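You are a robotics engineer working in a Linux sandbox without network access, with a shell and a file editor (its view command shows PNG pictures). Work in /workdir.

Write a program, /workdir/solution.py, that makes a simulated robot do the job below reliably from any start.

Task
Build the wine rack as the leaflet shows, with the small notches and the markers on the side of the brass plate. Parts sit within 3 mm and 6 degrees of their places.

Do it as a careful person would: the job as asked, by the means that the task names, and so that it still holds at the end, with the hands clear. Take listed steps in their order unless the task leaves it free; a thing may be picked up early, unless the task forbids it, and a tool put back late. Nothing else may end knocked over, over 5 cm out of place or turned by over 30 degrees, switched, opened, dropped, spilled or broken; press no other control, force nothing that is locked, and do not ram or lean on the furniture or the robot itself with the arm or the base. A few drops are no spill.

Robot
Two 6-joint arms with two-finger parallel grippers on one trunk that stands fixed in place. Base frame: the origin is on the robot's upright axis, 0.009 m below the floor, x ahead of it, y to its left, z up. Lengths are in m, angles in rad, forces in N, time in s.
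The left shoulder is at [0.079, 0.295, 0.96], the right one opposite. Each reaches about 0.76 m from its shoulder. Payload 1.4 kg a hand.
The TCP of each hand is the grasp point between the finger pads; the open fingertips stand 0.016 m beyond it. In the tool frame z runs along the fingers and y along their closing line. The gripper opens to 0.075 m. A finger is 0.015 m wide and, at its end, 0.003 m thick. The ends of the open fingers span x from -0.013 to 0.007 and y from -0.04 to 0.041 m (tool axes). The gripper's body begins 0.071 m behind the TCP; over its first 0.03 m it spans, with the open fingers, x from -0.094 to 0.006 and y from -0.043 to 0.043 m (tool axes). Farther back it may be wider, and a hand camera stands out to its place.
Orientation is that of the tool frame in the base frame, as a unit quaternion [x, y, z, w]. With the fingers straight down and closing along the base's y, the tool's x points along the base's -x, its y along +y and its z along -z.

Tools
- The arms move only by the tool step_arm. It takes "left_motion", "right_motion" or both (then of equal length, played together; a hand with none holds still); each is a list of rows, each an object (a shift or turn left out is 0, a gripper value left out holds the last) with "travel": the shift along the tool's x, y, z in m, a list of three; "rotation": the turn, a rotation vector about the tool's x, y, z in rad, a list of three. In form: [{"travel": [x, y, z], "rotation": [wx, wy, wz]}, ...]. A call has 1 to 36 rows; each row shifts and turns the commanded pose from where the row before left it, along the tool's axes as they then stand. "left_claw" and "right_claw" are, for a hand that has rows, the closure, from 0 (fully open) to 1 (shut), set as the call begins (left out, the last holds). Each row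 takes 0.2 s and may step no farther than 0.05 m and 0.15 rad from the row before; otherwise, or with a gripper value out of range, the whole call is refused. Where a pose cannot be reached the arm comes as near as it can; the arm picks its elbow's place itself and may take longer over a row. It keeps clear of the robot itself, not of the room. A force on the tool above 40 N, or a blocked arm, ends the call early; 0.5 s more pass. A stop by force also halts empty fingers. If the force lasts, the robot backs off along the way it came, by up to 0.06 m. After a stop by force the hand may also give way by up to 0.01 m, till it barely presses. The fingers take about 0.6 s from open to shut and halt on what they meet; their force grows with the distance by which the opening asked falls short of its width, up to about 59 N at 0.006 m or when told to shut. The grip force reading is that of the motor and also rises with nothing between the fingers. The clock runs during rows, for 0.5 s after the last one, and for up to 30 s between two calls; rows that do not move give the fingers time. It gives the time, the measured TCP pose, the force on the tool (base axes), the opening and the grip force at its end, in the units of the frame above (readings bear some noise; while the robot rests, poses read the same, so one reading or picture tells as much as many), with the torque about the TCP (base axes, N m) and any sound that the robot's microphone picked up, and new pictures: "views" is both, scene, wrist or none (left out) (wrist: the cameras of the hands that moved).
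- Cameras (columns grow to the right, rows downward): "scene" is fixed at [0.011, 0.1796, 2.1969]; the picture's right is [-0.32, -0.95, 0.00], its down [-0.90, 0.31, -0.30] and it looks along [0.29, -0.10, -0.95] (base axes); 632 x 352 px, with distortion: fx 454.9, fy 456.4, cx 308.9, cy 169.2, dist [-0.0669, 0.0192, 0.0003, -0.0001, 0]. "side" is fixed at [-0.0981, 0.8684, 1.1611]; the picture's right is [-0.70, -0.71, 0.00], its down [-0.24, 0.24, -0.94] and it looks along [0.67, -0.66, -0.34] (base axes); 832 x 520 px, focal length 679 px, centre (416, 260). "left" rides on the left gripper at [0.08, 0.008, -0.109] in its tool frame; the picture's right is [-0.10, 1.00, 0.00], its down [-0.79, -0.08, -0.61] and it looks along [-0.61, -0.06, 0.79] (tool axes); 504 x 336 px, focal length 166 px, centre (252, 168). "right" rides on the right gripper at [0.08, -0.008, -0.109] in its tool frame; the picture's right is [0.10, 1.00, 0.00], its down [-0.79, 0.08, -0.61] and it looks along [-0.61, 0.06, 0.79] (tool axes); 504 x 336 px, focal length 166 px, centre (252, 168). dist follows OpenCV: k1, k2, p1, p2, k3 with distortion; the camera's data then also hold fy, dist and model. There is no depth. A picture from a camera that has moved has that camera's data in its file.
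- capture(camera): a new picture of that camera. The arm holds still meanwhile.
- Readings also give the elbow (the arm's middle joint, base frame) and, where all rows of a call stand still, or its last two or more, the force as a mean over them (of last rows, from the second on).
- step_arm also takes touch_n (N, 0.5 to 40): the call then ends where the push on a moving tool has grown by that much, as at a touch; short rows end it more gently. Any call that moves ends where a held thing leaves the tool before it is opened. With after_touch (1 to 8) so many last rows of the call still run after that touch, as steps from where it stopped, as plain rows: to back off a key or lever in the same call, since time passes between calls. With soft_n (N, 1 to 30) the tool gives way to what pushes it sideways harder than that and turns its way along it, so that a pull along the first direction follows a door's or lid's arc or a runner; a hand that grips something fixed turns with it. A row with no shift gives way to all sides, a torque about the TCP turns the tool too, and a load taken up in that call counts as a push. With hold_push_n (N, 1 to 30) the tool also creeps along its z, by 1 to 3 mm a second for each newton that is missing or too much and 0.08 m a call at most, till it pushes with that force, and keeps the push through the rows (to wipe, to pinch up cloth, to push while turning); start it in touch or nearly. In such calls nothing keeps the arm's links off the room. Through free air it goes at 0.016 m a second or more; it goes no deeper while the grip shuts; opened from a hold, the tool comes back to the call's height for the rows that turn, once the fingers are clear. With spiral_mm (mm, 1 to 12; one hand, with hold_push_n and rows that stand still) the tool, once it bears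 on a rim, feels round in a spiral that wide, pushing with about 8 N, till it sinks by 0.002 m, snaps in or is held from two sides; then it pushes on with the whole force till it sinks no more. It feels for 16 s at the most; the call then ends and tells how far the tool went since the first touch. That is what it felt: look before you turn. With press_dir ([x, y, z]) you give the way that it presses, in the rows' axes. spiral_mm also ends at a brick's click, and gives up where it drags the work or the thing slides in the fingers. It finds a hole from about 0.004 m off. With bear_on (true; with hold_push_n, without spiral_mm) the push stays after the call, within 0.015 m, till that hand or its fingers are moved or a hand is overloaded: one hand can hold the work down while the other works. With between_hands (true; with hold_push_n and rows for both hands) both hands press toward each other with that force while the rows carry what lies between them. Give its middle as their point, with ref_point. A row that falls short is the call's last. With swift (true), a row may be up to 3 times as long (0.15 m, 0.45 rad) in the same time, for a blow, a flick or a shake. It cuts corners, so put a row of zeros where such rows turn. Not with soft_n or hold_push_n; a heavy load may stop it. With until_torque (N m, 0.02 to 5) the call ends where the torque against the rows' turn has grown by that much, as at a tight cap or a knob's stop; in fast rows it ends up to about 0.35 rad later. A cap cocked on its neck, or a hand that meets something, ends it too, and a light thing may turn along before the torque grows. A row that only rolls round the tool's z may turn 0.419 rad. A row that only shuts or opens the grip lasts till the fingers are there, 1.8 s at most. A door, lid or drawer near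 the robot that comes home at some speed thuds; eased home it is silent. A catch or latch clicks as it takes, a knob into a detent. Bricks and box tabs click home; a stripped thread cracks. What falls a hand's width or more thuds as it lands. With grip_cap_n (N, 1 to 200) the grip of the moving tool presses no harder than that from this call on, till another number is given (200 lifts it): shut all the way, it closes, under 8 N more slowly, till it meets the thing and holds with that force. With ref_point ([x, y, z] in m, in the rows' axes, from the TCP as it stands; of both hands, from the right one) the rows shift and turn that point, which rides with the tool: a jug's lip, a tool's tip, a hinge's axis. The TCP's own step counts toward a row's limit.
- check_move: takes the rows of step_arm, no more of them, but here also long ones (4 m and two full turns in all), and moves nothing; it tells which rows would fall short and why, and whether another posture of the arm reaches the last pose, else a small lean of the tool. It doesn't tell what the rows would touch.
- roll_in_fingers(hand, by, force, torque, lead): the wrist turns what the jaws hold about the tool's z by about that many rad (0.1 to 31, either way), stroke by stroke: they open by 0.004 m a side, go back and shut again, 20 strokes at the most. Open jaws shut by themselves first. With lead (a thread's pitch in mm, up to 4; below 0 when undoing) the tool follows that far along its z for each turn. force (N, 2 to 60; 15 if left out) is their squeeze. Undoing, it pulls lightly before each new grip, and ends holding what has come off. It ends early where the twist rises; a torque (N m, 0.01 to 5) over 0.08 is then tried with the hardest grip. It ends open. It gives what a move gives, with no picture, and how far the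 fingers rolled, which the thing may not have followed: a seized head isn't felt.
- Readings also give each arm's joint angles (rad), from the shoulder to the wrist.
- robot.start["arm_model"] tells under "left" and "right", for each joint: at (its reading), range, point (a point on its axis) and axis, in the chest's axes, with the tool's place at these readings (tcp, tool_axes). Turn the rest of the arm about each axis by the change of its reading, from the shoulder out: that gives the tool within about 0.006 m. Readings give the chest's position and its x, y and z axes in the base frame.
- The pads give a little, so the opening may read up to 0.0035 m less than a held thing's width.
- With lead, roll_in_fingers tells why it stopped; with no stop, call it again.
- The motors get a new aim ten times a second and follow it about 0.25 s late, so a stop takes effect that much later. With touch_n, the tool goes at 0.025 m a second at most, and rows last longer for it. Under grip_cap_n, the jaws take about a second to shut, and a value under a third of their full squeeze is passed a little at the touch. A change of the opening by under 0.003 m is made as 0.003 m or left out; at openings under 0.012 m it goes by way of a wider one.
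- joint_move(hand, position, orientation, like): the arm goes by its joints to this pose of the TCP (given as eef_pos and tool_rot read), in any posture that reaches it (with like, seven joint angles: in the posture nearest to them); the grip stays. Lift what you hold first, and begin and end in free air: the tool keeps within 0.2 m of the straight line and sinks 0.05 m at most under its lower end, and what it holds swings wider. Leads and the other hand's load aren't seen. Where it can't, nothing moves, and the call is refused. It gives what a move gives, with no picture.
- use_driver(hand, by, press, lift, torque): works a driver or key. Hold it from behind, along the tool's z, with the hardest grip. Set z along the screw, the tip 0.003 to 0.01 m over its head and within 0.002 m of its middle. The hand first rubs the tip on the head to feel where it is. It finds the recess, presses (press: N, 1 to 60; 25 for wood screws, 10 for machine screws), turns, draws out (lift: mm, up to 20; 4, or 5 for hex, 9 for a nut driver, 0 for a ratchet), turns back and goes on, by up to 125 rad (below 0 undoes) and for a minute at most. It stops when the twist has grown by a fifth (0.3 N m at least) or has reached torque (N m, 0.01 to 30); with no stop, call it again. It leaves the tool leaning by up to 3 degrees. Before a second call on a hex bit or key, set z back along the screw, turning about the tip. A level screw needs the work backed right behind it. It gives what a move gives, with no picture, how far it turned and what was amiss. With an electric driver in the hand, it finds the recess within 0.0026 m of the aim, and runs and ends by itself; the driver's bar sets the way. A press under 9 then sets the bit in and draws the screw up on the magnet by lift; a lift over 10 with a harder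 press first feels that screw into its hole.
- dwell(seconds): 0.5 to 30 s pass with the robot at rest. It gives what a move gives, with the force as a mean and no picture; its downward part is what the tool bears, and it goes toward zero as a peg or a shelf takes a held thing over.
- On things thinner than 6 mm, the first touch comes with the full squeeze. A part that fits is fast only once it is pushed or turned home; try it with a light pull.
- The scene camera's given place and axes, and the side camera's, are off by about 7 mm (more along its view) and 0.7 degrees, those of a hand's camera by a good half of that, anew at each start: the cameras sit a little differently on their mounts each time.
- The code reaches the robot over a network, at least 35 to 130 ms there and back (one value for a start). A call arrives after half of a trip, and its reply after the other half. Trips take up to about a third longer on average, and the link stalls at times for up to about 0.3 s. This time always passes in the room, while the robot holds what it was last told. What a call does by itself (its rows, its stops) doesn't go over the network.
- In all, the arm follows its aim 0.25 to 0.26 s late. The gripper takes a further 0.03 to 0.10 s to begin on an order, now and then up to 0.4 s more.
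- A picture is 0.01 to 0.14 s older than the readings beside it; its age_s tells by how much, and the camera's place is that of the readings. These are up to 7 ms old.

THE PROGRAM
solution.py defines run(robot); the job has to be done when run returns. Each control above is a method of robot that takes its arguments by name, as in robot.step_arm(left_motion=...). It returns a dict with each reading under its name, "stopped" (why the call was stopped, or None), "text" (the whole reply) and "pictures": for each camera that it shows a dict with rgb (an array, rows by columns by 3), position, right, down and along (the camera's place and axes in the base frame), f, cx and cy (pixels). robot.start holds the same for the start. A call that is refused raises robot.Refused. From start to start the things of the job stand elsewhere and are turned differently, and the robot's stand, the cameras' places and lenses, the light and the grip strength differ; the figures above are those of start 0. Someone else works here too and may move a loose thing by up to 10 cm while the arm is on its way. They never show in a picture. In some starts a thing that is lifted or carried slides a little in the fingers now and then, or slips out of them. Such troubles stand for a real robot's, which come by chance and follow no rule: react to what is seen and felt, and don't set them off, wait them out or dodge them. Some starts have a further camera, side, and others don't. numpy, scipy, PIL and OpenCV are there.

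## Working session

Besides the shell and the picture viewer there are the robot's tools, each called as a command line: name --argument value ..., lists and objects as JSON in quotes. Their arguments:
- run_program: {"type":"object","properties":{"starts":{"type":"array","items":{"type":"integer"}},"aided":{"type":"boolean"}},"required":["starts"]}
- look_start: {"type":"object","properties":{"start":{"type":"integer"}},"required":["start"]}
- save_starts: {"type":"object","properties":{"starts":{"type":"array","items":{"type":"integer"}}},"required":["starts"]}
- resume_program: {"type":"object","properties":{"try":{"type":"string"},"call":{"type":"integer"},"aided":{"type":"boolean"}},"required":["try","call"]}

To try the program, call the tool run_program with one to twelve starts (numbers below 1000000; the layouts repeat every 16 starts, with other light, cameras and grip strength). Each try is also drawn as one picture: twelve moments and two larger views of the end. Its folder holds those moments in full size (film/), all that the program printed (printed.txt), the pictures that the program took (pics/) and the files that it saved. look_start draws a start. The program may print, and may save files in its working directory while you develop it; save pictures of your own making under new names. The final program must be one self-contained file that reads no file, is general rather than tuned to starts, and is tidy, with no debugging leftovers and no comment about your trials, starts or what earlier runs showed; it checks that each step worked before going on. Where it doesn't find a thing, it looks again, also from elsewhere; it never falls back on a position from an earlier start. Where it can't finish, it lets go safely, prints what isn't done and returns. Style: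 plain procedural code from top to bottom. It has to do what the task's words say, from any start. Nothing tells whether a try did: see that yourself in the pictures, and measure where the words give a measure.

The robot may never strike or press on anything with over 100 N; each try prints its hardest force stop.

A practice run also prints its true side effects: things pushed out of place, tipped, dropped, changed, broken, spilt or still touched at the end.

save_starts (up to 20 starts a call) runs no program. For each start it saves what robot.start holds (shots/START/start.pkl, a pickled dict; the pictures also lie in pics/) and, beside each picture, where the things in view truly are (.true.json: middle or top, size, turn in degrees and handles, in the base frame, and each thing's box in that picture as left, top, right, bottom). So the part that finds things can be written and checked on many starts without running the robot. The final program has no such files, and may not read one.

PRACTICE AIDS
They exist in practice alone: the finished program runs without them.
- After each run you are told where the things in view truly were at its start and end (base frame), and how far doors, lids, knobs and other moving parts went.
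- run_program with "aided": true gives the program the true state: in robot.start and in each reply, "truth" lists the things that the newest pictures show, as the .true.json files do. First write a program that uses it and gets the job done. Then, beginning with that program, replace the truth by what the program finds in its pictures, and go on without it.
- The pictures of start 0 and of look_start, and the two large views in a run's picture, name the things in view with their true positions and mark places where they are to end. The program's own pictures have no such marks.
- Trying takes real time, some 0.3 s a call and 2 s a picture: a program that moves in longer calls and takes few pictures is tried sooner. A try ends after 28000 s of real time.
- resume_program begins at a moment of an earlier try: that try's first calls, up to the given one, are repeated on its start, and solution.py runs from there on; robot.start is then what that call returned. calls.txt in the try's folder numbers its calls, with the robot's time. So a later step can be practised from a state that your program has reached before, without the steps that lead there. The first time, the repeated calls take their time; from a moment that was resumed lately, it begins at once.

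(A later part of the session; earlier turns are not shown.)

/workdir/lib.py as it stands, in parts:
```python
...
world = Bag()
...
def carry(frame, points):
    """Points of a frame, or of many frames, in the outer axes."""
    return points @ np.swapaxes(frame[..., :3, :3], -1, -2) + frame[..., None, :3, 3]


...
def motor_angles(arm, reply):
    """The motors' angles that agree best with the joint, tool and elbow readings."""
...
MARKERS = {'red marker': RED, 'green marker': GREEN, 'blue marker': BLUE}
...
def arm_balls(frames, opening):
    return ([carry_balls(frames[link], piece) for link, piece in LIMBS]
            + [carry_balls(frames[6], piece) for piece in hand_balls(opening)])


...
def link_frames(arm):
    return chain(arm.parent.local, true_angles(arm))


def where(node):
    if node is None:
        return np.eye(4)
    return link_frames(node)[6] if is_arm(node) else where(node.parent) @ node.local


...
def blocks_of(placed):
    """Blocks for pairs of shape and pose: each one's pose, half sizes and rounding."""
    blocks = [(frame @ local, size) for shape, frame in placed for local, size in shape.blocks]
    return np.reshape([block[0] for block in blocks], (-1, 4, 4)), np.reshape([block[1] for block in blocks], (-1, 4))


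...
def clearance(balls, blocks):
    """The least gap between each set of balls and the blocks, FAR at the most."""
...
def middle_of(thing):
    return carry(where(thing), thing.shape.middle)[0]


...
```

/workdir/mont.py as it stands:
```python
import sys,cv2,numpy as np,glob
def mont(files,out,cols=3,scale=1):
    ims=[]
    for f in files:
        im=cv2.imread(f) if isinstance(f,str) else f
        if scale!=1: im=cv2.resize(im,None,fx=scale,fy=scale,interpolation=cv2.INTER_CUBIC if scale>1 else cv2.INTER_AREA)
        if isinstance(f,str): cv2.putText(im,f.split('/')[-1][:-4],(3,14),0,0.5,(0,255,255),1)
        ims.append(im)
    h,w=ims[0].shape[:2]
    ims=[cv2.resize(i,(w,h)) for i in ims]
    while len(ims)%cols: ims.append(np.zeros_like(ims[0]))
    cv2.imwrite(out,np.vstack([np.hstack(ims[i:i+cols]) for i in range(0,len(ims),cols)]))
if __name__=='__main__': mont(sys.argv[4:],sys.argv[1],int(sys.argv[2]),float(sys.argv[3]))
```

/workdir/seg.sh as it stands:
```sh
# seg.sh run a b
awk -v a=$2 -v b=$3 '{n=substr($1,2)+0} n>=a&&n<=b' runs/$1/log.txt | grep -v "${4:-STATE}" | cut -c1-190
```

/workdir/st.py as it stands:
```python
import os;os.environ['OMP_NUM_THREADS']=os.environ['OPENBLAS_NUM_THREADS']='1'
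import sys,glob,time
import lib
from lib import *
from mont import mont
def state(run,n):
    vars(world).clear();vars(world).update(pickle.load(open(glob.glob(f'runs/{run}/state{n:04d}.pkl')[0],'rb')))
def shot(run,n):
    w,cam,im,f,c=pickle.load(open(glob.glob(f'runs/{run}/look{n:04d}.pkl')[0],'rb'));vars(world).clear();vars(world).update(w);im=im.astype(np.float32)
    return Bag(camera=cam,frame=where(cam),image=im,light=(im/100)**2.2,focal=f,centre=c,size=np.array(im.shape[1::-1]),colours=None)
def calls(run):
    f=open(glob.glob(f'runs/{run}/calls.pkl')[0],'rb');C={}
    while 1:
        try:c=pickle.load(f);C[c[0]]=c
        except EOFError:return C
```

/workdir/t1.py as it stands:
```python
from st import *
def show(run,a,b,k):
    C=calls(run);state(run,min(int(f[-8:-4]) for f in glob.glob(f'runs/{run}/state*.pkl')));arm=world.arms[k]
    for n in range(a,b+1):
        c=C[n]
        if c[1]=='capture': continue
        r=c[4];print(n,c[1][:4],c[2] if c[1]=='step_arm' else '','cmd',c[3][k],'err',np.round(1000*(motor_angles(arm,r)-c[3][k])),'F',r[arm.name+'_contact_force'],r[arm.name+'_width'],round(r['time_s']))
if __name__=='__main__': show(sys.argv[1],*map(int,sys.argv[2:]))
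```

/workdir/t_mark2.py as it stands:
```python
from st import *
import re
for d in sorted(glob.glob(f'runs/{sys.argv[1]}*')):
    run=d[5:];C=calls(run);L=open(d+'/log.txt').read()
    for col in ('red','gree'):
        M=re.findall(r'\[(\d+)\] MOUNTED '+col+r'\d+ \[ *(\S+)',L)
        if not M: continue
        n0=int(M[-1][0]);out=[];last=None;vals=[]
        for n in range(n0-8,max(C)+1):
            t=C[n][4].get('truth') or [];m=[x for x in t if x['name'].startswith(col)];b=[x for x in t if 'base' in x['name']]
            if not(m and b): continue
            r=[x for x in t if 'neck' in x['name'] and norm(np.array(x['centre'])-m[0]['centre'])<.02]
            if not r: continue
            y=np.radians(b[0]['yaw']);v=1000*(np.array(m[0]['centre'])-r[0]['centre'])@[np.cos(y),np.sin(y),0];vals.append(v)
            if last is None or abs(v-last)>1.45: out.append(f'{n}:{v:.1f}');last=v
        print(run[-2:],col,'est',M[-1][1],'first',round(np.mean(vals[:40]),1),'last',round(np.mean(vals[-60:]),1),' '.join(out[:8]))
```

View /workdir/v/a.jpg

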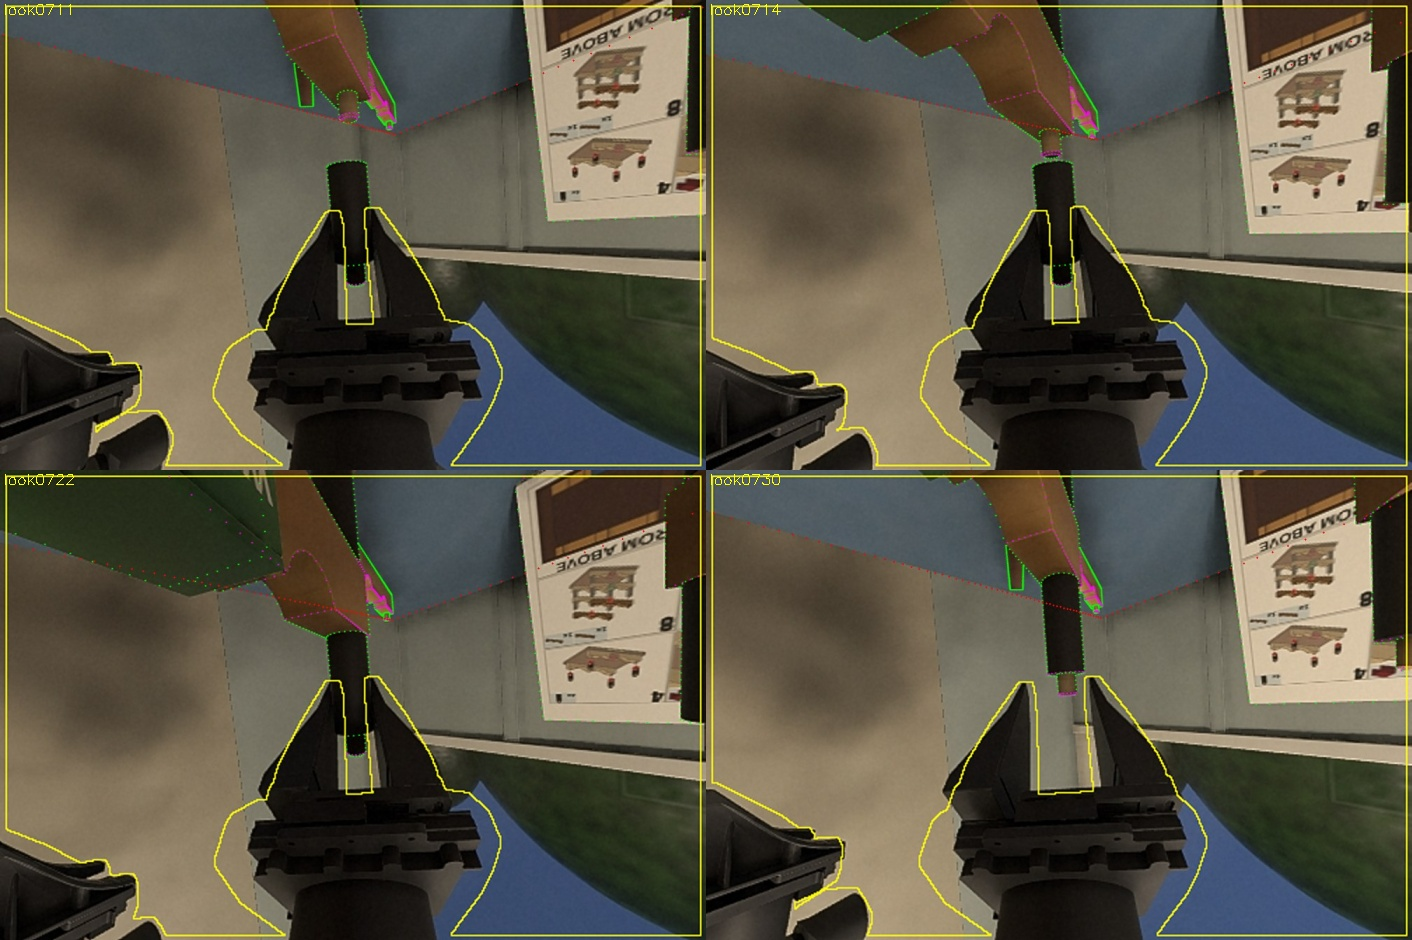

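```bash
cd /workdir && cat > t_t2.py <<'E'
from st import *
import re
# for all runs: closest approach of camera ball to mounted markers, while not handling the marker
for d in sorted(glob.glob('runs/019*')+glob.glob('runs/018*')):
    run=d[5:];C=calls(run);L=open(d+'/log.txt').read()
    F=sorted(int(f[-8:-4]) for f in glob.glob(f'runs/{run}/look*.pkl'))
    M=[(int(a),b,c) for a,b,c in re.findall(r'\[(\d+)\] MOVE (\w+) (\w+) slot',L)]
    for (a,nm,an),nx in zip(M,M[1:]+[(max(C),)]):
        if not nm.startswith(('post','top')): continue
        shot(run,max(f for f in F if f<=nx[0]-4));arm=world.arms[an=='right']
        ms=[t for t in world.parts if t.kind in MARKERS and t.slot]
        if not ms: continue
        p=ms[-1];best=(1,)
        for n in range(a,nx[0]):
            if C[n][1]!='step_arm': continue
            arm.angles=motor_angles(arm,C[n][4])
            g=[clearance(x,blocks_of([(p.shape,where(p))])) for x in arm_balls(link_frames(arm),C[n][4][arm.name+'_width'])]
            if min(g)<best[0]: best=(min(g),n,np.argmin(g),np.round(1000*carry(inv(where(arm)),middle_of(p))[0]))
        if best[0]<.03: print(run,nm,an,p.kind[:4],round(1000*best[0]),*best[1:])
E
python3 t_t2.py
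```

```text
018_start20 post15 right gree 23 698 9 [ 146.  -37. -128.]
018_start22 post17 left gree 19 626 9 [100. -27. -58.]
018_start25 post11 right gree 20 775 6 [-104.  -54.  -21.]
018_start30 post13 left red  28 365 5 [ 32. -13.  49.]
019_start38 post16 left gree 17 723 9 [ 99. -27. -60.]
019_start45 post15 right gree 28 613 9 [ 163.   13. -111.]
```

```bash
cd /workdir && python3 t_mark2.py 018; python3 t_mark2.py 019;  sh seg.sh 019_start43 808 835 settle; python3 t1.py 019_start43 820 832 1;python3 t1.py 019_start43 820 832 0
```

```text
19 red est 0.1 first 0.0 last 0.0 288:2.0 289:-0.1
19 gree est -0.3 first nan last nan 
20 red est 0.9 first 0.8 last 0.8 449:2.2 450:0.0
20 gree est -0.8 first -0.3 last 0.8 665:-1.6 666:0.8 667:-0.8 943:0.8
22 red est -0.9 first -0.5 last -0.7 339:1.4 342:-0.7
22 gree est -0. first nan last nan 
25 red est 0.9 first 0.0 last 0.0 338:1.0
25 gree est -0.7 first -1.1 last -1.6 694:-4.0 695:-1.9 696:0.1 737:-2.0
26 red est 0.5 first -0.9 last -0.3 500:1.0 501:-1.0
26 gree est 0.8 first 0.0 last 0.0 651:1.0 742:-1.0
27 red est -0.7 first -2.0 last -2.0 288:-2.0
27 gree est -0.5 first nan last nan 
28 red est 1.4 first nan last nan 
28 gree est 0.3 first 0.0 last -0.0 461:1.0 584:-1.1
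30 red est 0.6 first -1.0 last -1.1 356:0.0
30 gree est -1.4 first nan last nan 
31 red est 1.1 first -1.4 last -0.9 312:-2.2
31 gree est 1.2 first 0.5 last 0.5 620:1.3 622:-0.9 625:0.6
34 red est -1.1 first 0.0 last 0.0 332:2.0 333:0.0
34 gree est -0.5 first nan last nan 
39 red est -0.7 first -2.1 last -2.0 523:-2.0
39 gree est 0. first -1.1 last 0.0 902:-3.0 903:-1.0
32 red est 0. first nan last nan 
32 gree est 0.3 first 0.0 last -0.0 579:0.0
33 red est 0.3 first 1.0 last 1.2 293:1.0
33 gree est -1.3 first -1.0 last -0.2 544:-1.0
35 red est -0.1 first 0.0 last -1.0 297:0.0
35 gree est -1.1 first nan last nan 
36 red est -0.3 first -1.3 last -1.3 461:-1.3
36 gree est -0.9 first nan last nan 
37 red est 0.3 first 0.0 last 0.0 280:0.0
37 gree est -0.3 first -1.2 last -1.1 583:-1.2
38 red est 1.2 first 1.4 last 1.4 415:1.4
38 gree est -0.5 first nan last nan 
40 red est -0.7 first -0.9 last -0.0 305:-0.9
40 gree est -0.5 first -0.4 last -1.3 558:-0.4
41 red est -0.3 first -1.0 last 0.0 294:-1.0 426:1.0
41 gree est -0.1 first 0.0 last 0.3 558:0.0
43 red est 1.2 first nan last nan 
43 gree est -0.3 first -0.9 last 2.9 723:-0.9 826:1.3 858:3.2
45 red est -1.3 first nan last nan 
45 gree est -0.2 first -0.9 last -0.5 576:-0.9
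46 red est -0.5 first 0.0 last -1.1 294:0.0
46 gree est -0.1 first nan last nan 
47 red est 0.4 first 0.9 last 0.0 287:0.9
47 gree est -0.3 first -0.9 last -0.9 557:-0.9
[813] grip post11 0.0227
[816]    held post11 s31 m0.94 t0.76 [15.3  0.1 36.6] [-0.407  0.001 -0.913]
[819]    held post11 s17 m0.94 t0.68 [15.3  0.1 36.6] [-0.405  0.001 -0.914]
[822]    held post11 s17 m0.96 t0.56 [15.3  0.1 36.7] [-0.403  0.001 -0.915]
[823] above [ 0.1  0.1 18.  -9.4 -7.  -0.9]
[826] pressed 3 [-1.4  0.4 -0.4  6.7 11.9  1.2]
[828]    held post11 s16 m0.94 t0.48 [15.3  0.1 36.6] [-0.401  0.001 -0.916]
[831]   doubt 0 ['gree19 o11 s30 m0.81 t0.72']
[831]    held post11 s16 m0.97 t0.50 [15.4  0.1 36.6] [-0.4    0.    -0.917]
[831] pressed 6 [-1.   0.1 -0.5 -3.3  1.7  2.9]
820 step {} cmd [ 0.463  0.411 -0.155 -0.597 -0.052 -0.12 ] err [-4.  1.  9.  3.  2. -1.] F [2.4, 1.0, 0.6] 0.0227 1796
821 dwel  cmd [ 0.463  0.411 -0.155 -0.597 -0.052 -0.12 ] err [-4.  2.  9.  3.  2. -1.] F [2.8, 0.6, 0.9] 0.0227 1797
823 step {} cmd [ 0.462  0.414 -0.161 -0.597 -0.052 -0.118] err [-3.  3.  9.  1.  1. -1.] F [-0.9, -1.2, -1.4] 0.0227 1800
824 step {} cmd [ 0.462  0.454 -0.161 -0.597 -0.052 -0.118] err [ -3. -23.   7.   3.  -0.  -1.] F [-2.4, -0.4, 1.8] 0.0227 1801
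825 step {} cmd [ 0.462  0.468 -0.161 -0.597 -0.052 -0.118] err [ -4. -20.   5.   2.  -3.   1.] F [-1.7, 0.0, 0.8] 0.0227 1802
826 step {} cmd [ 0.462  0.446 -0.118 -0.617 -0.051 -0.117] err [ -2.  -3.  -4. -12.  -5.   2.] F [1.0, 1.3, 1.3] 0.0227 1805
827 dwel  cmd [ 0.462  0.446 -0.118 -0.617 -0.051 -0.117] err [ -3.  -3.  -4. -12.  -3.   3.] F [0.1, 0.8, 0.4] 0.0227 1806
829 step {} cmd [ 0.462  0.468 -0.096 -0.612 -0.05  -0.117] err [ -3. -31. -14. -29.  -5.   4.] F [-0.3, -0.8, 5.0] 0.0227 1810
830 dwel  cmd [ 0.462  0.468 -0.096 -0.612 -0.05  -0.117] err [ -3. -31. -14. -29.  -5.   4.] F [-0.9, -0.4, 3.9] 0.0227 1811
832 step {} cmd [ 0.462  0.434 -0.117 -0.642 -0.055 -0.113] err [-5.  1.  9. -2.  3. -1.] F [-0.9, 0.0, -1.2] 0.0227 1813
820 step {} cmd [ 0.702 -0.283  0.271 -0.168 -0.042  0.023] err [ -7. -12.   8.  18.  10.  15.] F [-0.9, -0.1, -1.3] 0.0406 1796
821 dwel  cmd [ 0.702 -0.283  0.271 -0.168 -0.042  0.023] err [ -7. -12.   8.  18.  10.  15.] F [-0.6, -1.4, -1.5] 0.0406 1797
823 step {} cmd [ 0.702 -0.283  0.271 -0.168 -0.042  0.023] err [ -7. -12.   8.  18.  10.  15.] F [-1.0, -1.0, -1.1] 0.0406 1800
824 step {} cmd [ 0.702 -0.283  0.271 -0.168 -0.042  0.023] err [ -7. -12.   8.  18.  10.  15.] F [-1.3, 0.1, -1.3] 0.0406 1801
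825 step {} cmd [ 0.702 -0.283  0.271 -0.168 -0.042  0.023] err [ -7. -12.   8.  18.  10.  15.] F [-0.8, 0.3, -0.1] 0.0406 1802
826 step {} cmd [ 0.702 -0.283  0.271 -0.168 -0.042  0.023] err [ -7. -12.   8.  18.  10.  15.] F [-0.2, -0.2, -0.9] 0.0406 1805
827 dwel  cmd [ 0.702 -0.283  0.271 -0.168 -0.042  0.023] err [ -7. -12.   8.  18.  10.  15.] F [-0.8, -0.5, -1.5] 0.0406 1806
829 step {} cmd [ 0.702 -0.283  0.271 -0.168 -0.042  0.023] err [ -7. -12.   9.  17.  10.  15.] F [-1.6, -0.1, -1.5] 0.0406 1810
830 dwel  cmd [ 0.702 -0.283  0.271 -0.168 -0.042  0.023] err [ -7. -12.   9.  17.  10.  15.] F [0.2, -0.6, -2.7] 0.0406 1811
832 step {} cmd [ 0.702 -0.283  0.271 -0.168 -0.042  0.023] err [ -7. -12.   9.  17.  10.  15.] F [-0.9, -0.1, -1.1] 0.0406 1813
numpy/_core/fromnumeric.py:3860: RuntimeWarning: Mean of empty slice.
  return _methods._mean(a, axis=axis, dtype=dtype,
numpy/_core/_methods.py:144: RuntimeWarning: invalid value encountered in scalar divide
  ret = ret.dtype.type(ret / rcount)
numpy/_core/fromnumeric.py:3860: RuntimeWarning: Mean of empty slice.
  return _methods._mean(a, axis=axis, dtype=dtype,
numpy/_core/_methods.py:144: RuntimeWarning: invalid value encountered in scalar divide
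  ret = ret.dtype.type(ret / rcount)
```

```bash
cd /workdir && grep -h SOUND runs/01[89]*/log.txt | sed 's/^\[[0-9]*\] //' | sort | uniq -c | sort -rn | head; cat cnt.sh ev.sh; sh cnt.sh 019; sh ev.sh 019_start46 | tail -30
```

```text
      1 SOUND ['heard: thud, thud, thud, thud']
for d in runs/$1_start*; do echo -n "$d "; for w in MOVE " table " MOUNTED BLOCKED FAILED STOPPED ASTRAY DROPPED SEEK ASIDE RAKE SLIDE "NO ROUTE" SOUND HINDERED MISPLACED EXC doubt; do c=$(grep -c "$w" $d/log.txt); [ $c -gt 0 ] && echo -n "$w:$c "; done; echo; done
# ev.sh run_start : trouble events with the move before
grep -E "MOVE|BLOCKED|FAILED|STOPPED|ASTRAY|DROPPED|SEEK|SOUGHT|ASIDE|RAKE|NO ROUTE|SOUND|EXC|HINDERED|MISPLACED" runs/$1/log.txt | cut -c1-${2:-150} | awk '/MOVE/{m=$0;next} {k=$2" "$3; if(k==last&&!m){next}; last=k; if(m)print m; m=""; print}'
runs/019_start32 MOVE:25  table :6 MOUNTED:19 SLIDE:1 doubt:24 
runs/019_start33 MOVE:24  table :5 MOUNTED:19 BLOCKED:1 SLIDE:1 doubt:48 
runs/019_start35 MOVE:26  table :6 MOUNTED:19 BLOCKED:1 FAILED:1 SEEK:1 RAKE:1 SLIDE:1 doubt:33 
runs/019_start36 MOVE:32  table :13 MOUNTED:19 BLOCKED:6 SLIDE:1 doubt:14 
runs/019_start37 MOVE:25  table :5 MOUNTED:20 BLOCKED:1 FAILED:1 SLIDE:1 doubt:24 
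runs/019_start38 MOVE:27  table :7 MOUNTED:19 BLOCKED:4 FAILED:1 STOPPED:1 SEEK:3 ASIDE:1 RAKE:1 SLIDE:2 doubt:36 
runs/019_start40 MOVE:24  table :5 MOUNTED:19 FAILED:1 STOPPED:1 DROPPED:1 SEEK:1 SLIDE:1 doubt:39 
runs/019_start41 MOVE:24  table :5 MOUNTED:19 SLIDE:1 doubt:27 
runs/019_start43 MOVE:30  table :9 MOUNTED:21 BLOCKED:2 FAILED:3 SEEK:1 SLIDE:3 doubt:56 
runs/019_start45 MOVE:27  table :6 MOUNTED:21 FAILED:3 SEEK:1 SLIDE:2 doubt:35 
runs/019_start46 MOVE:19  table :5 MOUNTED:14 SLIDE:1 doubt:5 
runs/019_start47 MOVE:25  table :6 MOUNTED:19 BLOCKED:1 SLIDE:1 doubt:27 
```

```bash
cd /workdir && cat src/d_vision.py
```

```text
# ---------------------------------------------------------------- pictures

# Colour, mean and spread of (red/green, blue/green, brightness) as logarithms against the table's,
# correlation of the first two, weight.
COLOURS = [(TABLE, (0, 0, 0), (.035, .032, .3), -.7, 1), (TABLE, (.03, -.03, -.7), (.05, .05, .3), -.7, .15),
           (OAK, (.43, -.56, -.2), (.06, .1, .45), -.8, 1), (DOWEL, (.33, -.43, .2), (.06, .1, .4), -.87, 1),
           (WALNUT, (.45, -.32, -.45), (.07, .06, .3), -.8, 1), (BLACK, (.16, -.12, -1.1), (.065, .06, .27), -.7, 1),
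           (RED, (1, -.04, -.3), (.3, .05, .35), .7, 1), (RED, (.4, -.11, .45), (.15, .04, .25), 0, .2),
           (GREEN, (-.19, -.53, -.1), (.09, .13, .35), .85, 1), (BLUE, (-.17, .24, -.3), (.07, .06, .35), -.85, 1),
           (PAPER, (.19, -.21, .55), (.05, .05, .2), -.7, 1)]


def tints(image):
    logs = np.log(image + 8)
    return np.dstack([logs[..., 0] - logs[..., 1], logs[..., 2] - logs[..., 1], logs.mean(2)])


def make_view(name, picture):
    image, focal = picture['rgb'], picture['f']
    centre = np.array([picture['cx'], picture['cy']]) - .5
    if 'dist' in picture:
        lens, ideal = (np.array([[focal, 0, centre[0]], [0, down, centre[1]], [0, 0, 1]])
                       for down in (picture['fy'], focal))
        image = cv2.undistort(image, lens, np.array(picture['dist'], float), None, ideal)
    camera = world.cameras[name]
    image = image.astype(np.float32)
    return Bag(camera=camera, frame=where(camera), image=image, light=(image / 100) ** 2.2, focal=focal,
               centre=centre, size=np.array(image.shape[1::-1]), colours=None)


def project(view, points):
    local = (points - view.frame[:3, 3]) @ view.frame[:3, :3]
    return local[..., :2] / np.maximum(local[..., 2:], 1e-4) * view.focal + view.centre


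def pixel_index(view, pixels):
    """Rows and columns; what lies outside lands on the picture's rim, which counts as hidden."""
    return tuple(np.clip(pixels[..., axis] + .5, 0, view.size[axis] - 1).astype(int) for axis in (1, 0))


def balance_colours(views):
    """Learns how each camera shows the table, the bluest large surface in front of the robot."""
    spots = lattice(np.arange(.33, .7, .01), np.arange(-.4, .4, .01), (table_height(),))
    for camera in world.cameras.values():
        samples = []
        for view in views:
            if view.camera is camera:
                pixels = project(view, spots)
                pixels = pixels[((pixels > 0) & (pixels < view.size)).all(1)]
                samples.append(tints(cv2.blur(view.image, (3, 3)))[pixel_index(view, pixels)])
        samples = np.vstack(samples)
        samples = samples[samples[:, 2] > np.percentile(samples[:, 2], 80) - .7]
        warmth = samples[:, 0] - samples[:, 1]
        camera.table_tint = np.median(samples[warmth < np.percentile(warmth, 8) + .1], 0)


def colour_chances(view):
    tint = tints(cv2.GaussianBlur(view.image, (0, 0), .5)) - view.camera.table_tint
    chances = np.zeros((PAPER + 1,) + tint.shape[:2], np.float32)
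    chances[OTHER] = 3
    for colour, mean, spread, link, weight in COLOURS:
        red, blue, light = ((tint[..., i] - mean[i]) / spread[i] for i in range(3))
        distance = (red * red + blue * blue - 2 * link * red * blue) / (1 - link ** 2) + light * light
        chances[colour] += weight / np.prod(spread) / (1 - link ** 2) ** .5 * cv2.pow(1 + distance / 7, -5)
    chances /= chances.sum(0)
    chances[OAK], chances[DOWEL] = chances[OAK] + .7 * chances[DOWEL], chances[DOWEL] + .6 * chances[OAK]
    return chances


def cover(view, mask, balls):
    """Paints the hull of some balls into a mask."""
    points = (balls[:, None, :3] + balls[:, None, 3:] * unit(lattice(*3 * [(-1, 0, 1)]))).reshape(-1, 3)
    points = points[(points - view.frame[:3, 3]) @ view.frame[:3, 2] > .015]
    if len(points):
        cv2.fillConvexPoly(mask, cv2.convexHull(np.round(project(view, points)).astype(np.int32)), 1)


def hidden_by_robot(view):
    mask = np.zeros(view.image.shape[:2], np.uint8)
    for piece in TRUNK:
        cover(view, mask, piece)
    for arm in world.arms:
        pieces = arm_balls(link_frames(arm), arm.opening)
        for piece in pieces[:-1] if view.camera.parent is arm else pieces:
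            cover(view, mask, piece)
    mask[[0, -1]] = mask[:, [0, -1]] = 1
    return cv2.dilate(mask, np.ones((7, 7), np.uint8)) > 0


def table_height():
    return world.table.local[2, 3]


# ---------------------------------------------------------------- fitting outlines to a picture

def entry(faces, limits, origin, rays):
    """How far along each ray a convex solid begins."""
    slopes = faces @ rays.T + 1e-12
    crossings = (limits - faces @ origin)[:, None] / slopes
    enters, leaves = np.where(slopes < 0, crossings, 0).max(0), np.where(slopes > 0, crossings, np.inf).min(0)
    return np.where(enters < leaves, enters, np.inf)


def cast(things, origin, rays):
    """How far along each ray the first thing lies, and its colour."""
    depths, colours = np.full(len(rays), np.inf), np.full(len(rays), OTHER)
    for thing in things:
        back = inv(where(thing))
        start, local = carry(back, origin)[0], rays @ back[:3, :3].T
        near = np.flatnonzero(entry(BOX_FACES, np.r_[thing.shape.high, -thing.shape.low] + 1e-4, start, local) < depths)
        for faces, limits, colour in thing.shape.solids if len(near) else ():
            depth = entry(faces, limits, start, local[near])
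            first = depth < depths[near]
            depths[near[first]], colours[near[first]] = depth[first], colour
    return depths, colours


def edges_from(thing, eye):
    """Point, step, two face normals and colour of each piece of edge, with the sides of tubes as seen."""
    frame, tubes, edges = where(thing), thing.shape.tubes, [thing.shape.edges]
    toward = (carry(inv(frame), eye) - tubes[:, :3])[:, :2]
    for side in (-1, 1):
        angle = np.arctan2(*toward.T[::-1]) + side * np.arccos(np.minimum(tubes[:, 3] / norm(toward, axis=1), 1))
        out, before, after = (turn(2, angle + step)[:, :3, 0] for step in (0, -.1, .1))
        edges.append(np.c_[tubes[:, :3] + tubes[:, 3:4] * out, 0 * out + EDGE_STEP * Z, before, after, tubes[:, 4]])
    edges = np.vstack(edges)
    vectors = edges[:, :12].reshape(-1, 4, 3) @ frame[:3, :3].T
    vectors[:, 0] += frame[:3, 3]
    return vectors, edges[:, 12].astype(int)


def outline(view, things):
    """The pieces of edge that a view should show."""
    eye = view.frame[:3, 3]
    edges, colours = zip(*[edges_from(thing, eye) for thing in things])
    owners = np.repeat(np.arange(len(things)), [len(colour) for colour in colours])
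    edges, colours = np.concatenate(edges), np.concatenate(colours)
    facing = ((eye - edges[:, :1]) * edges[:, 2:]).sum(2) > 0
    keep = np.flatnonzero(facing.any(1) & ~view.hidden[pixel_index(view, project(view, edges[:, 0]))])
    lifted = edges[keep, 0] + 3e-4 * (edges[keep, 2:] * facing[keep, :, None]).sum(1)
    keep = keep[cast(found_things(), eye, lifted - eye)[0] > .995]
    points, steps, outward = edges[keep, 0], edges[keep, 1], edges[keep, 2:].sum(1)
    pixels = project(view, points)
    along = project(view, points + steps / 2) - project(view, points - steps / 2)
    normals = unit(along[:, ::-1] * [1, -1])
    normals[((project(view, points + 1e-4 * outward) - pixels) * normals).sum(1) < 0] *= -1
    beside = np.c_[(pixels + 1.5 * normals - view.centre) / view.focal, np.ones(len(keep))] @ view.frame[:3, :3].T
    rim = ~facing[keep].all(1) & (cast(found_things(), eye, beside)[1] != colours[keep])
    local = (points - eye) @ view.frame[:3, :3]
    pull = np.c_[normals, -(normals * local[:, :2]).sum(1) / local[:, 2]] @ view.frame[:3, :3].T
    pull *= view.focal / local[:, 2:]
    return Bag(points=points, pixels=pixels, normals=normals, weights=np.minimum(norm(along, axis=1) / 3, 1),
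               colours=colours[keep], owners=owners[keep], rim=rim, slopes=np.c_[pull, np.cross(points, pull)])


def edge_candidates(view, lines):
    """Offsets along each normal at which the picture changes most, and how clear the changes are."""
    if not len(lines.pixels):
        return np.zeros((2, 0, 22))
    offsets = np.arange(-6.5, 6.6, .5)
    pixels = lines.pixels[:, None] + offsets[:, None] * lines.normals[:, None]
    profile = sum(cv2.remap(view.light, (pixels + side * lines.normals[:, None, ::-1] * [1, -1]).astype(np.float32),
                            None, cv2.INTER_CUBIC, borderMode=cv2.BORDER_REPLICATE) for side in (-1, 0, 1)) / 3
    change = norm(profile[:, 3:] - profile[:, :-3] + profile[:, 2:-1] - profile[:, 1:-2], axis=2) / 2
    before, here, after = change[:, :-2], change[:, 1:-1], change[:, 2:]
    peak = (here > before) & (here >= after)
    places = offsets[2:-3] + .25 + .25 * peak * (before - after) / np.minimum(before - 2 * here + after, -1e-9)
    contrast = here / (abs(profile[:, 2:-3] + profile[:, 3:-2]).mean(2) / 2 + .02) ** .55
    return places, peak * contrast ** 2 / (contrast ** 2 + .25 ** 2)


def nearest_edges(candidates, expected, tolerance):
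    gaps = candidates[0] - expected[:, None]
    votes = candidates[1] * np.exp(-.5 * (gaps / tolerance) ** 2)
    total = votes.sum(1)
    return expected + (votes * gaps).sum(1) / (total + 1e-9), total / (total + .15)


def rough_motion(view, lines, covariance):
    """The small motion of an outline that best lays it round patches of its colours."""
    picks = world.random.choice(len(lines.rim), min(300, 2 * lines.rim.sum()),
                                p=lines.weights * lines.rim / (lines.weights @ lines.rim))
    points, normals, colours = lines.points[picks], lines.normals[picks], lines.colours[picks]
    pivot = pose(points.mean(0))
    covariance = inv(adjoint(pivot)) @ covariance @ inv(adjoint(pivot)).T + 1e-10 * np.eye(6)
    used, colours = np.unique(colours, return_inverse=True)
    motions = world.random.multivariate_normal(np.zeros(6), covariance, 2000)
    motions[0] = 0
    for blur in (4, 3, 2.5, 2, 1.5, 1.2, 1):
        chances = np.array([cv2.GaussianBlur(view.colours[colour], (0, 0), blur) * ~view.hidden for colour in used])
        pixels = project(view, carry(pivot @ from_six(motions) @ inv(pivot), points))
        inner, outer = (chances[(colours, *pixel_index(view, pixels + side * (blur + .5) * normals))] for side in (-1, 1))
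        scores = (inner - .8 * outer).mean(1)
        scores = scores / max(scores.max(), .1) - .004 * (motions @ inv(covariance) * motions).sum(1)
        best = motions[np.argsort(-scores)[:25]]
        scatter = world.random.multivariate_normal(np.zeros(6), .35 * np.cov(best.T) + 1e-4 * covariance, 700)
        motions = np.vstack([best[0], best[world.random.integers(25, size=700)] + scatter])
    return adjoint(pivot) @ motions[0]


def rough_fit(view, things):
    """Brings what is too uncertain for the edge fit near its place, the whole scene first."""
    errors, covariance = np.zeros(len(world.covariance)), world.covariance
    standing = [thing for thing in things if not is_arm(thing.parent)]
    groups = [standing] + [[thing] + [child for child in things if child.parent is thing] for thing in standing]
    lines = outline(view, things)
    for number, group in enumerate(groups):
        members = [index for index, thing in enumerate(things) if any(thing is member for member in group)]
        chosen = Bag(**{name: values[np.isin(lines.owners, members)] for name, values in vars(lines).items()})
        if chosen.weights @ chosen.rim < (8 if number else 40):
            continue
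        leader = group[0] if number else min((things[index] for index in np.unique(chosen.owners)), key=own_spread)
        slopes = slopes_of(leader) - slopes_of(view.camera)
        spread = slopes @ covariance @ slopes.T
        blurred = np.percentile((chosen.slopes @ spread * chosen.slopes).sum(1), 80) ** .5 > 1.5
        motion = rough_motion(view, chosen, 2 * spread) if blurred else np.zeros(6)
        sharpness = 8 * chosen.slopes.T @ chosen.slopes / len(chosen.slopes)
        gain = covariance @ slopes.T @ np.linalg.solve(np.eye(6) + sharpness @ spread, sharpness)
        covariance = covariance - gain @ slopes @ covariance
        if blurred:
            errors += gain @ motion
            correct(gain @ motion)
            view.frame = where(view.camera)
            lines = outline(view, things)
    return errors


def own_spread(thing):
    return np.diag(world.covariance)[thing.span][:3].sum() ** .5


def edge_information(lines, chosen, offsets, trust):
    """What one thing's edges say on its motion, less what small flaws of the picture could explain."""
    normals, pixels = lines.normals[chosen], lines.pixels[chosen] - lines.pixels[chosen].mean(0)
    pixels = pixels / (pixels.std() * 1.4 + 1)
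    flaws = .15 * np.c_[normals, normals * pixels[:, :1], normals * pixels[:, 1:], 1.5 * lines.rim[chosen]]
    columns = np.c_[lines.slopes[chosen], offsets[chosen], flaws]
    sums = columns.T * (trust * lines.weights)[chosen] / .35 ** 2 @ columns
    sums = sums[:7, :7] - sums[:7, 7:] @ np.linalg.solve(sums[7:, 7:] + np.eye(7), sums[7:, :7])
    return sums[:6, :6], sums[:6, 6]


def fine_fit(view, things, errors):
    """Updates the filter from the edges, and tells for each thing how much likelier it is that it moved."""
    for tolerances in ((2.5, 2, 1.5, 1.2), (1, .8, .7)):
        lines = outline(view, things)
        seen = np.unique(lines.owners)
        if not len(seen):
            return np.zeros(len(things))
        candidates, expected = edge_candidates(view, lines), np.zeros(len(lines.owners))
        slopes = (np.array([slopes_of(things[index]) for index in seen]) - slopes_of(view.camera)).reshape(-1, len(errors))
        cross = world.covariance @ slopes.T
        for tolerance in tolerances:
            offsets, trust = nearest_edges(candidates, expected, tolerance)
            blocks, pulls = zip(*[edge_information(lines, lines.owners == index, offsets, trust) for index in seen])
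            sharpness = block_diag(*blocks)
            damping = inv(np.eye(len(slopes)) + sharpness @ slopes @ cross)
            surprise = damping @ (np.concatenate(pulls) + sharpness @ slopes @ errors)
            step = cross @ surprise - errors
            expected = (lines.slopes * (slopes @ step).reshape(-1, 6)[np.searchsorted(seen, lines.owners)]).sum(1)
        correct(step)
        errors, view.frame = errors + step, where(view.camera)
    weight = damping @ sharpness
    covariance = world.covariance - cross @ weight @ cross.T
    world.covariance = (covariance + covariance.T) / 2
    odds = []
    for thing in things:
        own, knock = slopes[:, thing.span], disturbance(thing)
        widened = np.eye(6) + knock @ own.T @ weight @ own
        odds.append((surprise @ own @ np.linalg.solve(widened, knock @ own.T @ surprise)
                     - np.linalg.slogdet(widened)[1]) / 2)
    return np.array(odds)


def judge(view, things):
    """Notes for each thing how much of its outline should show, and how well edges and colours bear it out."""
    lines = outline(view, things)
    inner, outer = (pixel_index(view, lines.pixels + side * lines.normals) for side in (-2.5, 2.5))
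    brightness = tints(np.array([view.image[inner], view.image[outer]]))[..., 2].max(0) - view.camera.table_tint[2]
    signs = np.array([edge_presence(view, lines), view.colours[(lines.colours, *inner)]])
    for thing in things:
        members = [index for index, other in enumerate(things) if other is thing or other.parent is thing]
        weights = lines.weights * lines.rim * (brightness > -.5) * np.isin(lines.owners, members)
        thing.shown = weights.sum()
        thing.match, thing.tinted = signs @ weights / (thing.shown + 1e-9)
        thing.amiss = thing.shown > (25 if is_arm(thing.parent) else 10) and thing.match + .4 * thing.tinted < .62


def edge_presence(view, lines):
    places, clarity = edge_candidates(view, lines)
    leeway = 1.5 + 2 * (.0004 * norm(lines.slopes[:, :3], axis=1, keepdims=True)) ** 2
    return (clarity * np.exp(-places ** 2 / leeway)).max(1)


def edge_maps(view):
    """How clear an edge is at each pixel, for eight directions across it."""
    light = cv2.GaussianBlur(view.light, (0, 0), .6)
    right, down = (cv2.Sobel(light, -1, *order) / (light.mean(2, keepdims=True) + .02) ** .55 for order in ((1, 0), (0, 1)))
    changes = np.array([norm(right * across + down * along, axis=2)
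                        for across, along in turn(2, np.arange(8) * np.pi / 8)[:, :2, 0].tolist()])
    changes = np.maximum(changes - np.roll(changes, 4, 0), 0)
    return np.where(view.hidden, .2, changes / (changes + .5)).astype(np.float32)


def follow_slip(view, part, edges):
    """Moves a held part along the finger pads if its outline fits clearly better there. Tells whether it did."""
    lines, hand = outline(view, [part]), where(part.parent)
    if lines.weights.sum() < 12:
        return False
    directions = np.round(np.arctan2(*lines.normals.T[::-1]) * 8 / np.pi).astype(int) % 8
    weights = lines.weights / ((lines.normals @ lines.normals.T) ** 4 @ lines.weights) ** .5
    spread = np.array([.007, .007, .006 / part.shape.high.max()])
    slips = spread * world.random.uniform([-1.6, -.6, -3], [1.6, 1.7, 3], (4000, 3))
    slips[:, 2] *= world.random.random(len(slips)) ** 2
    steps = np.vstack([np.diag(spread * [.04, .04, .08]), [*.003 * part.local[[0, 2], 0], 0]])
    for blur in (2.5, 2, 1.5, 1.2, 1, .8, .8, .8):
        slips[-1] = 0
        motions = hand @ pose(slips[:, :2] @ [X, Z]) @ turn(1, slips[:, 2]) @ inv(hand)
        pixels = project(view, carry(motions, lines.points))
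        chances = np.where(view.hidden, .5, cv2.GaussianBlur(view.colours[part.shape.colour], (0, 0), blur))
        inner, outer = (chances[pixel_index(view, pixels + side * (blur + 1) * lines.normals)] for side in (-1, 1))
        signs = np.array([cv2.GaussianBlur(edge, (0, 0), blur) for edge in edges])[(directions, *pixel_index(view, pixels))]
        scores = (signs + .3 * lines.rim * (inner - outer)) @ weights / weights.sum()
        scores -= (slips / spread) ** 2 @ [.015, .015, .06]
        best = slips[np.argsort(-scores)[:30]]
        slips = np.vstack([best, np.tile(best, (30, 1)) + blur * world.random.normal(size=(900, 4)) @ steps])
    DBG.gain = max(DBG.gain, scores.max() - scores[-1])  #D
    if scores.max() < scores[-1] + .7 / lines.weights.sum() ** .5:
        return False
    debug('SLIPPED', tag(part), 1000 * best[0], scores.max(), scores[-1])  #D
    part.local = inv(hand) @ motions[scores.argmax()] @ where(part)
    loosen(part, .12)
    return True


def observe(view):
    """Takes a view into the filter. Things that do not fit are taken as moved and sought nearby."""
    view.frame = where(view.camera)
    view.hidden = hidden_by_robot(view)
    if view.colours is None:
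        view.colours = colour_chances(view)
    things = [thing for thing in found_things() if thing.kind != 'leaflet']
    for thing in things:
        loosen(thing, .03)
        if is_arm(thing.parent) and thing.parent is view.camera.parent:
            edges = edge_maps(view)
            if follow_slip(view, thing, edges):
                follow_slip(view, thing, edges)
    poses, covariance = [node.local for node in world.nodes], world.covariance
    doubts, needed = np.zeros(len(things), int), np.zeros(len(things))
    for attempt in range(4):
        for node, local in zip(world.nodes, poses):
            node.local = local
        world.covariance, view.frame = covariance.copy(), where(view.camera)
        for thing, doubt in zip(things, doubts):
            loosen(thing, (0, 1, 3, 0)[doubt])
        fitted = [thing for thing, doubt in zip(things, doubts) if doubt < 3]
        if not fitted:
            break
        odds = np.zeros(len(things))
        odds[doubts < 3] = fine_fit(view, fitted, rough_fit(view, fitted))
        judge(view, things)
        matches, amiss = np.array([thing.match for thing in things]), np.array([thing.amiss for thing in things])
        needed = np.where(doubts > 0, needed, np.where(amiss, np.maximum(matches + .2, .62), matches - .05))
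        moved = (doubts == 0) & (odds > max(8, odds.max() / 2))
        unfounded = (doubts == 2) & (np.array([thing.shown for thing in things]) < 20)
        wrong = (moved | amiss | unfounded | (matches < needed)) & (doubts < 3)
        debug_observe(view, things, attempt, odds, doubts, wrong)  #D
        if not wrong.any():
            break
        doubts += wrong
    view.from_table = inv(where(world.table)) @ view.frame
```

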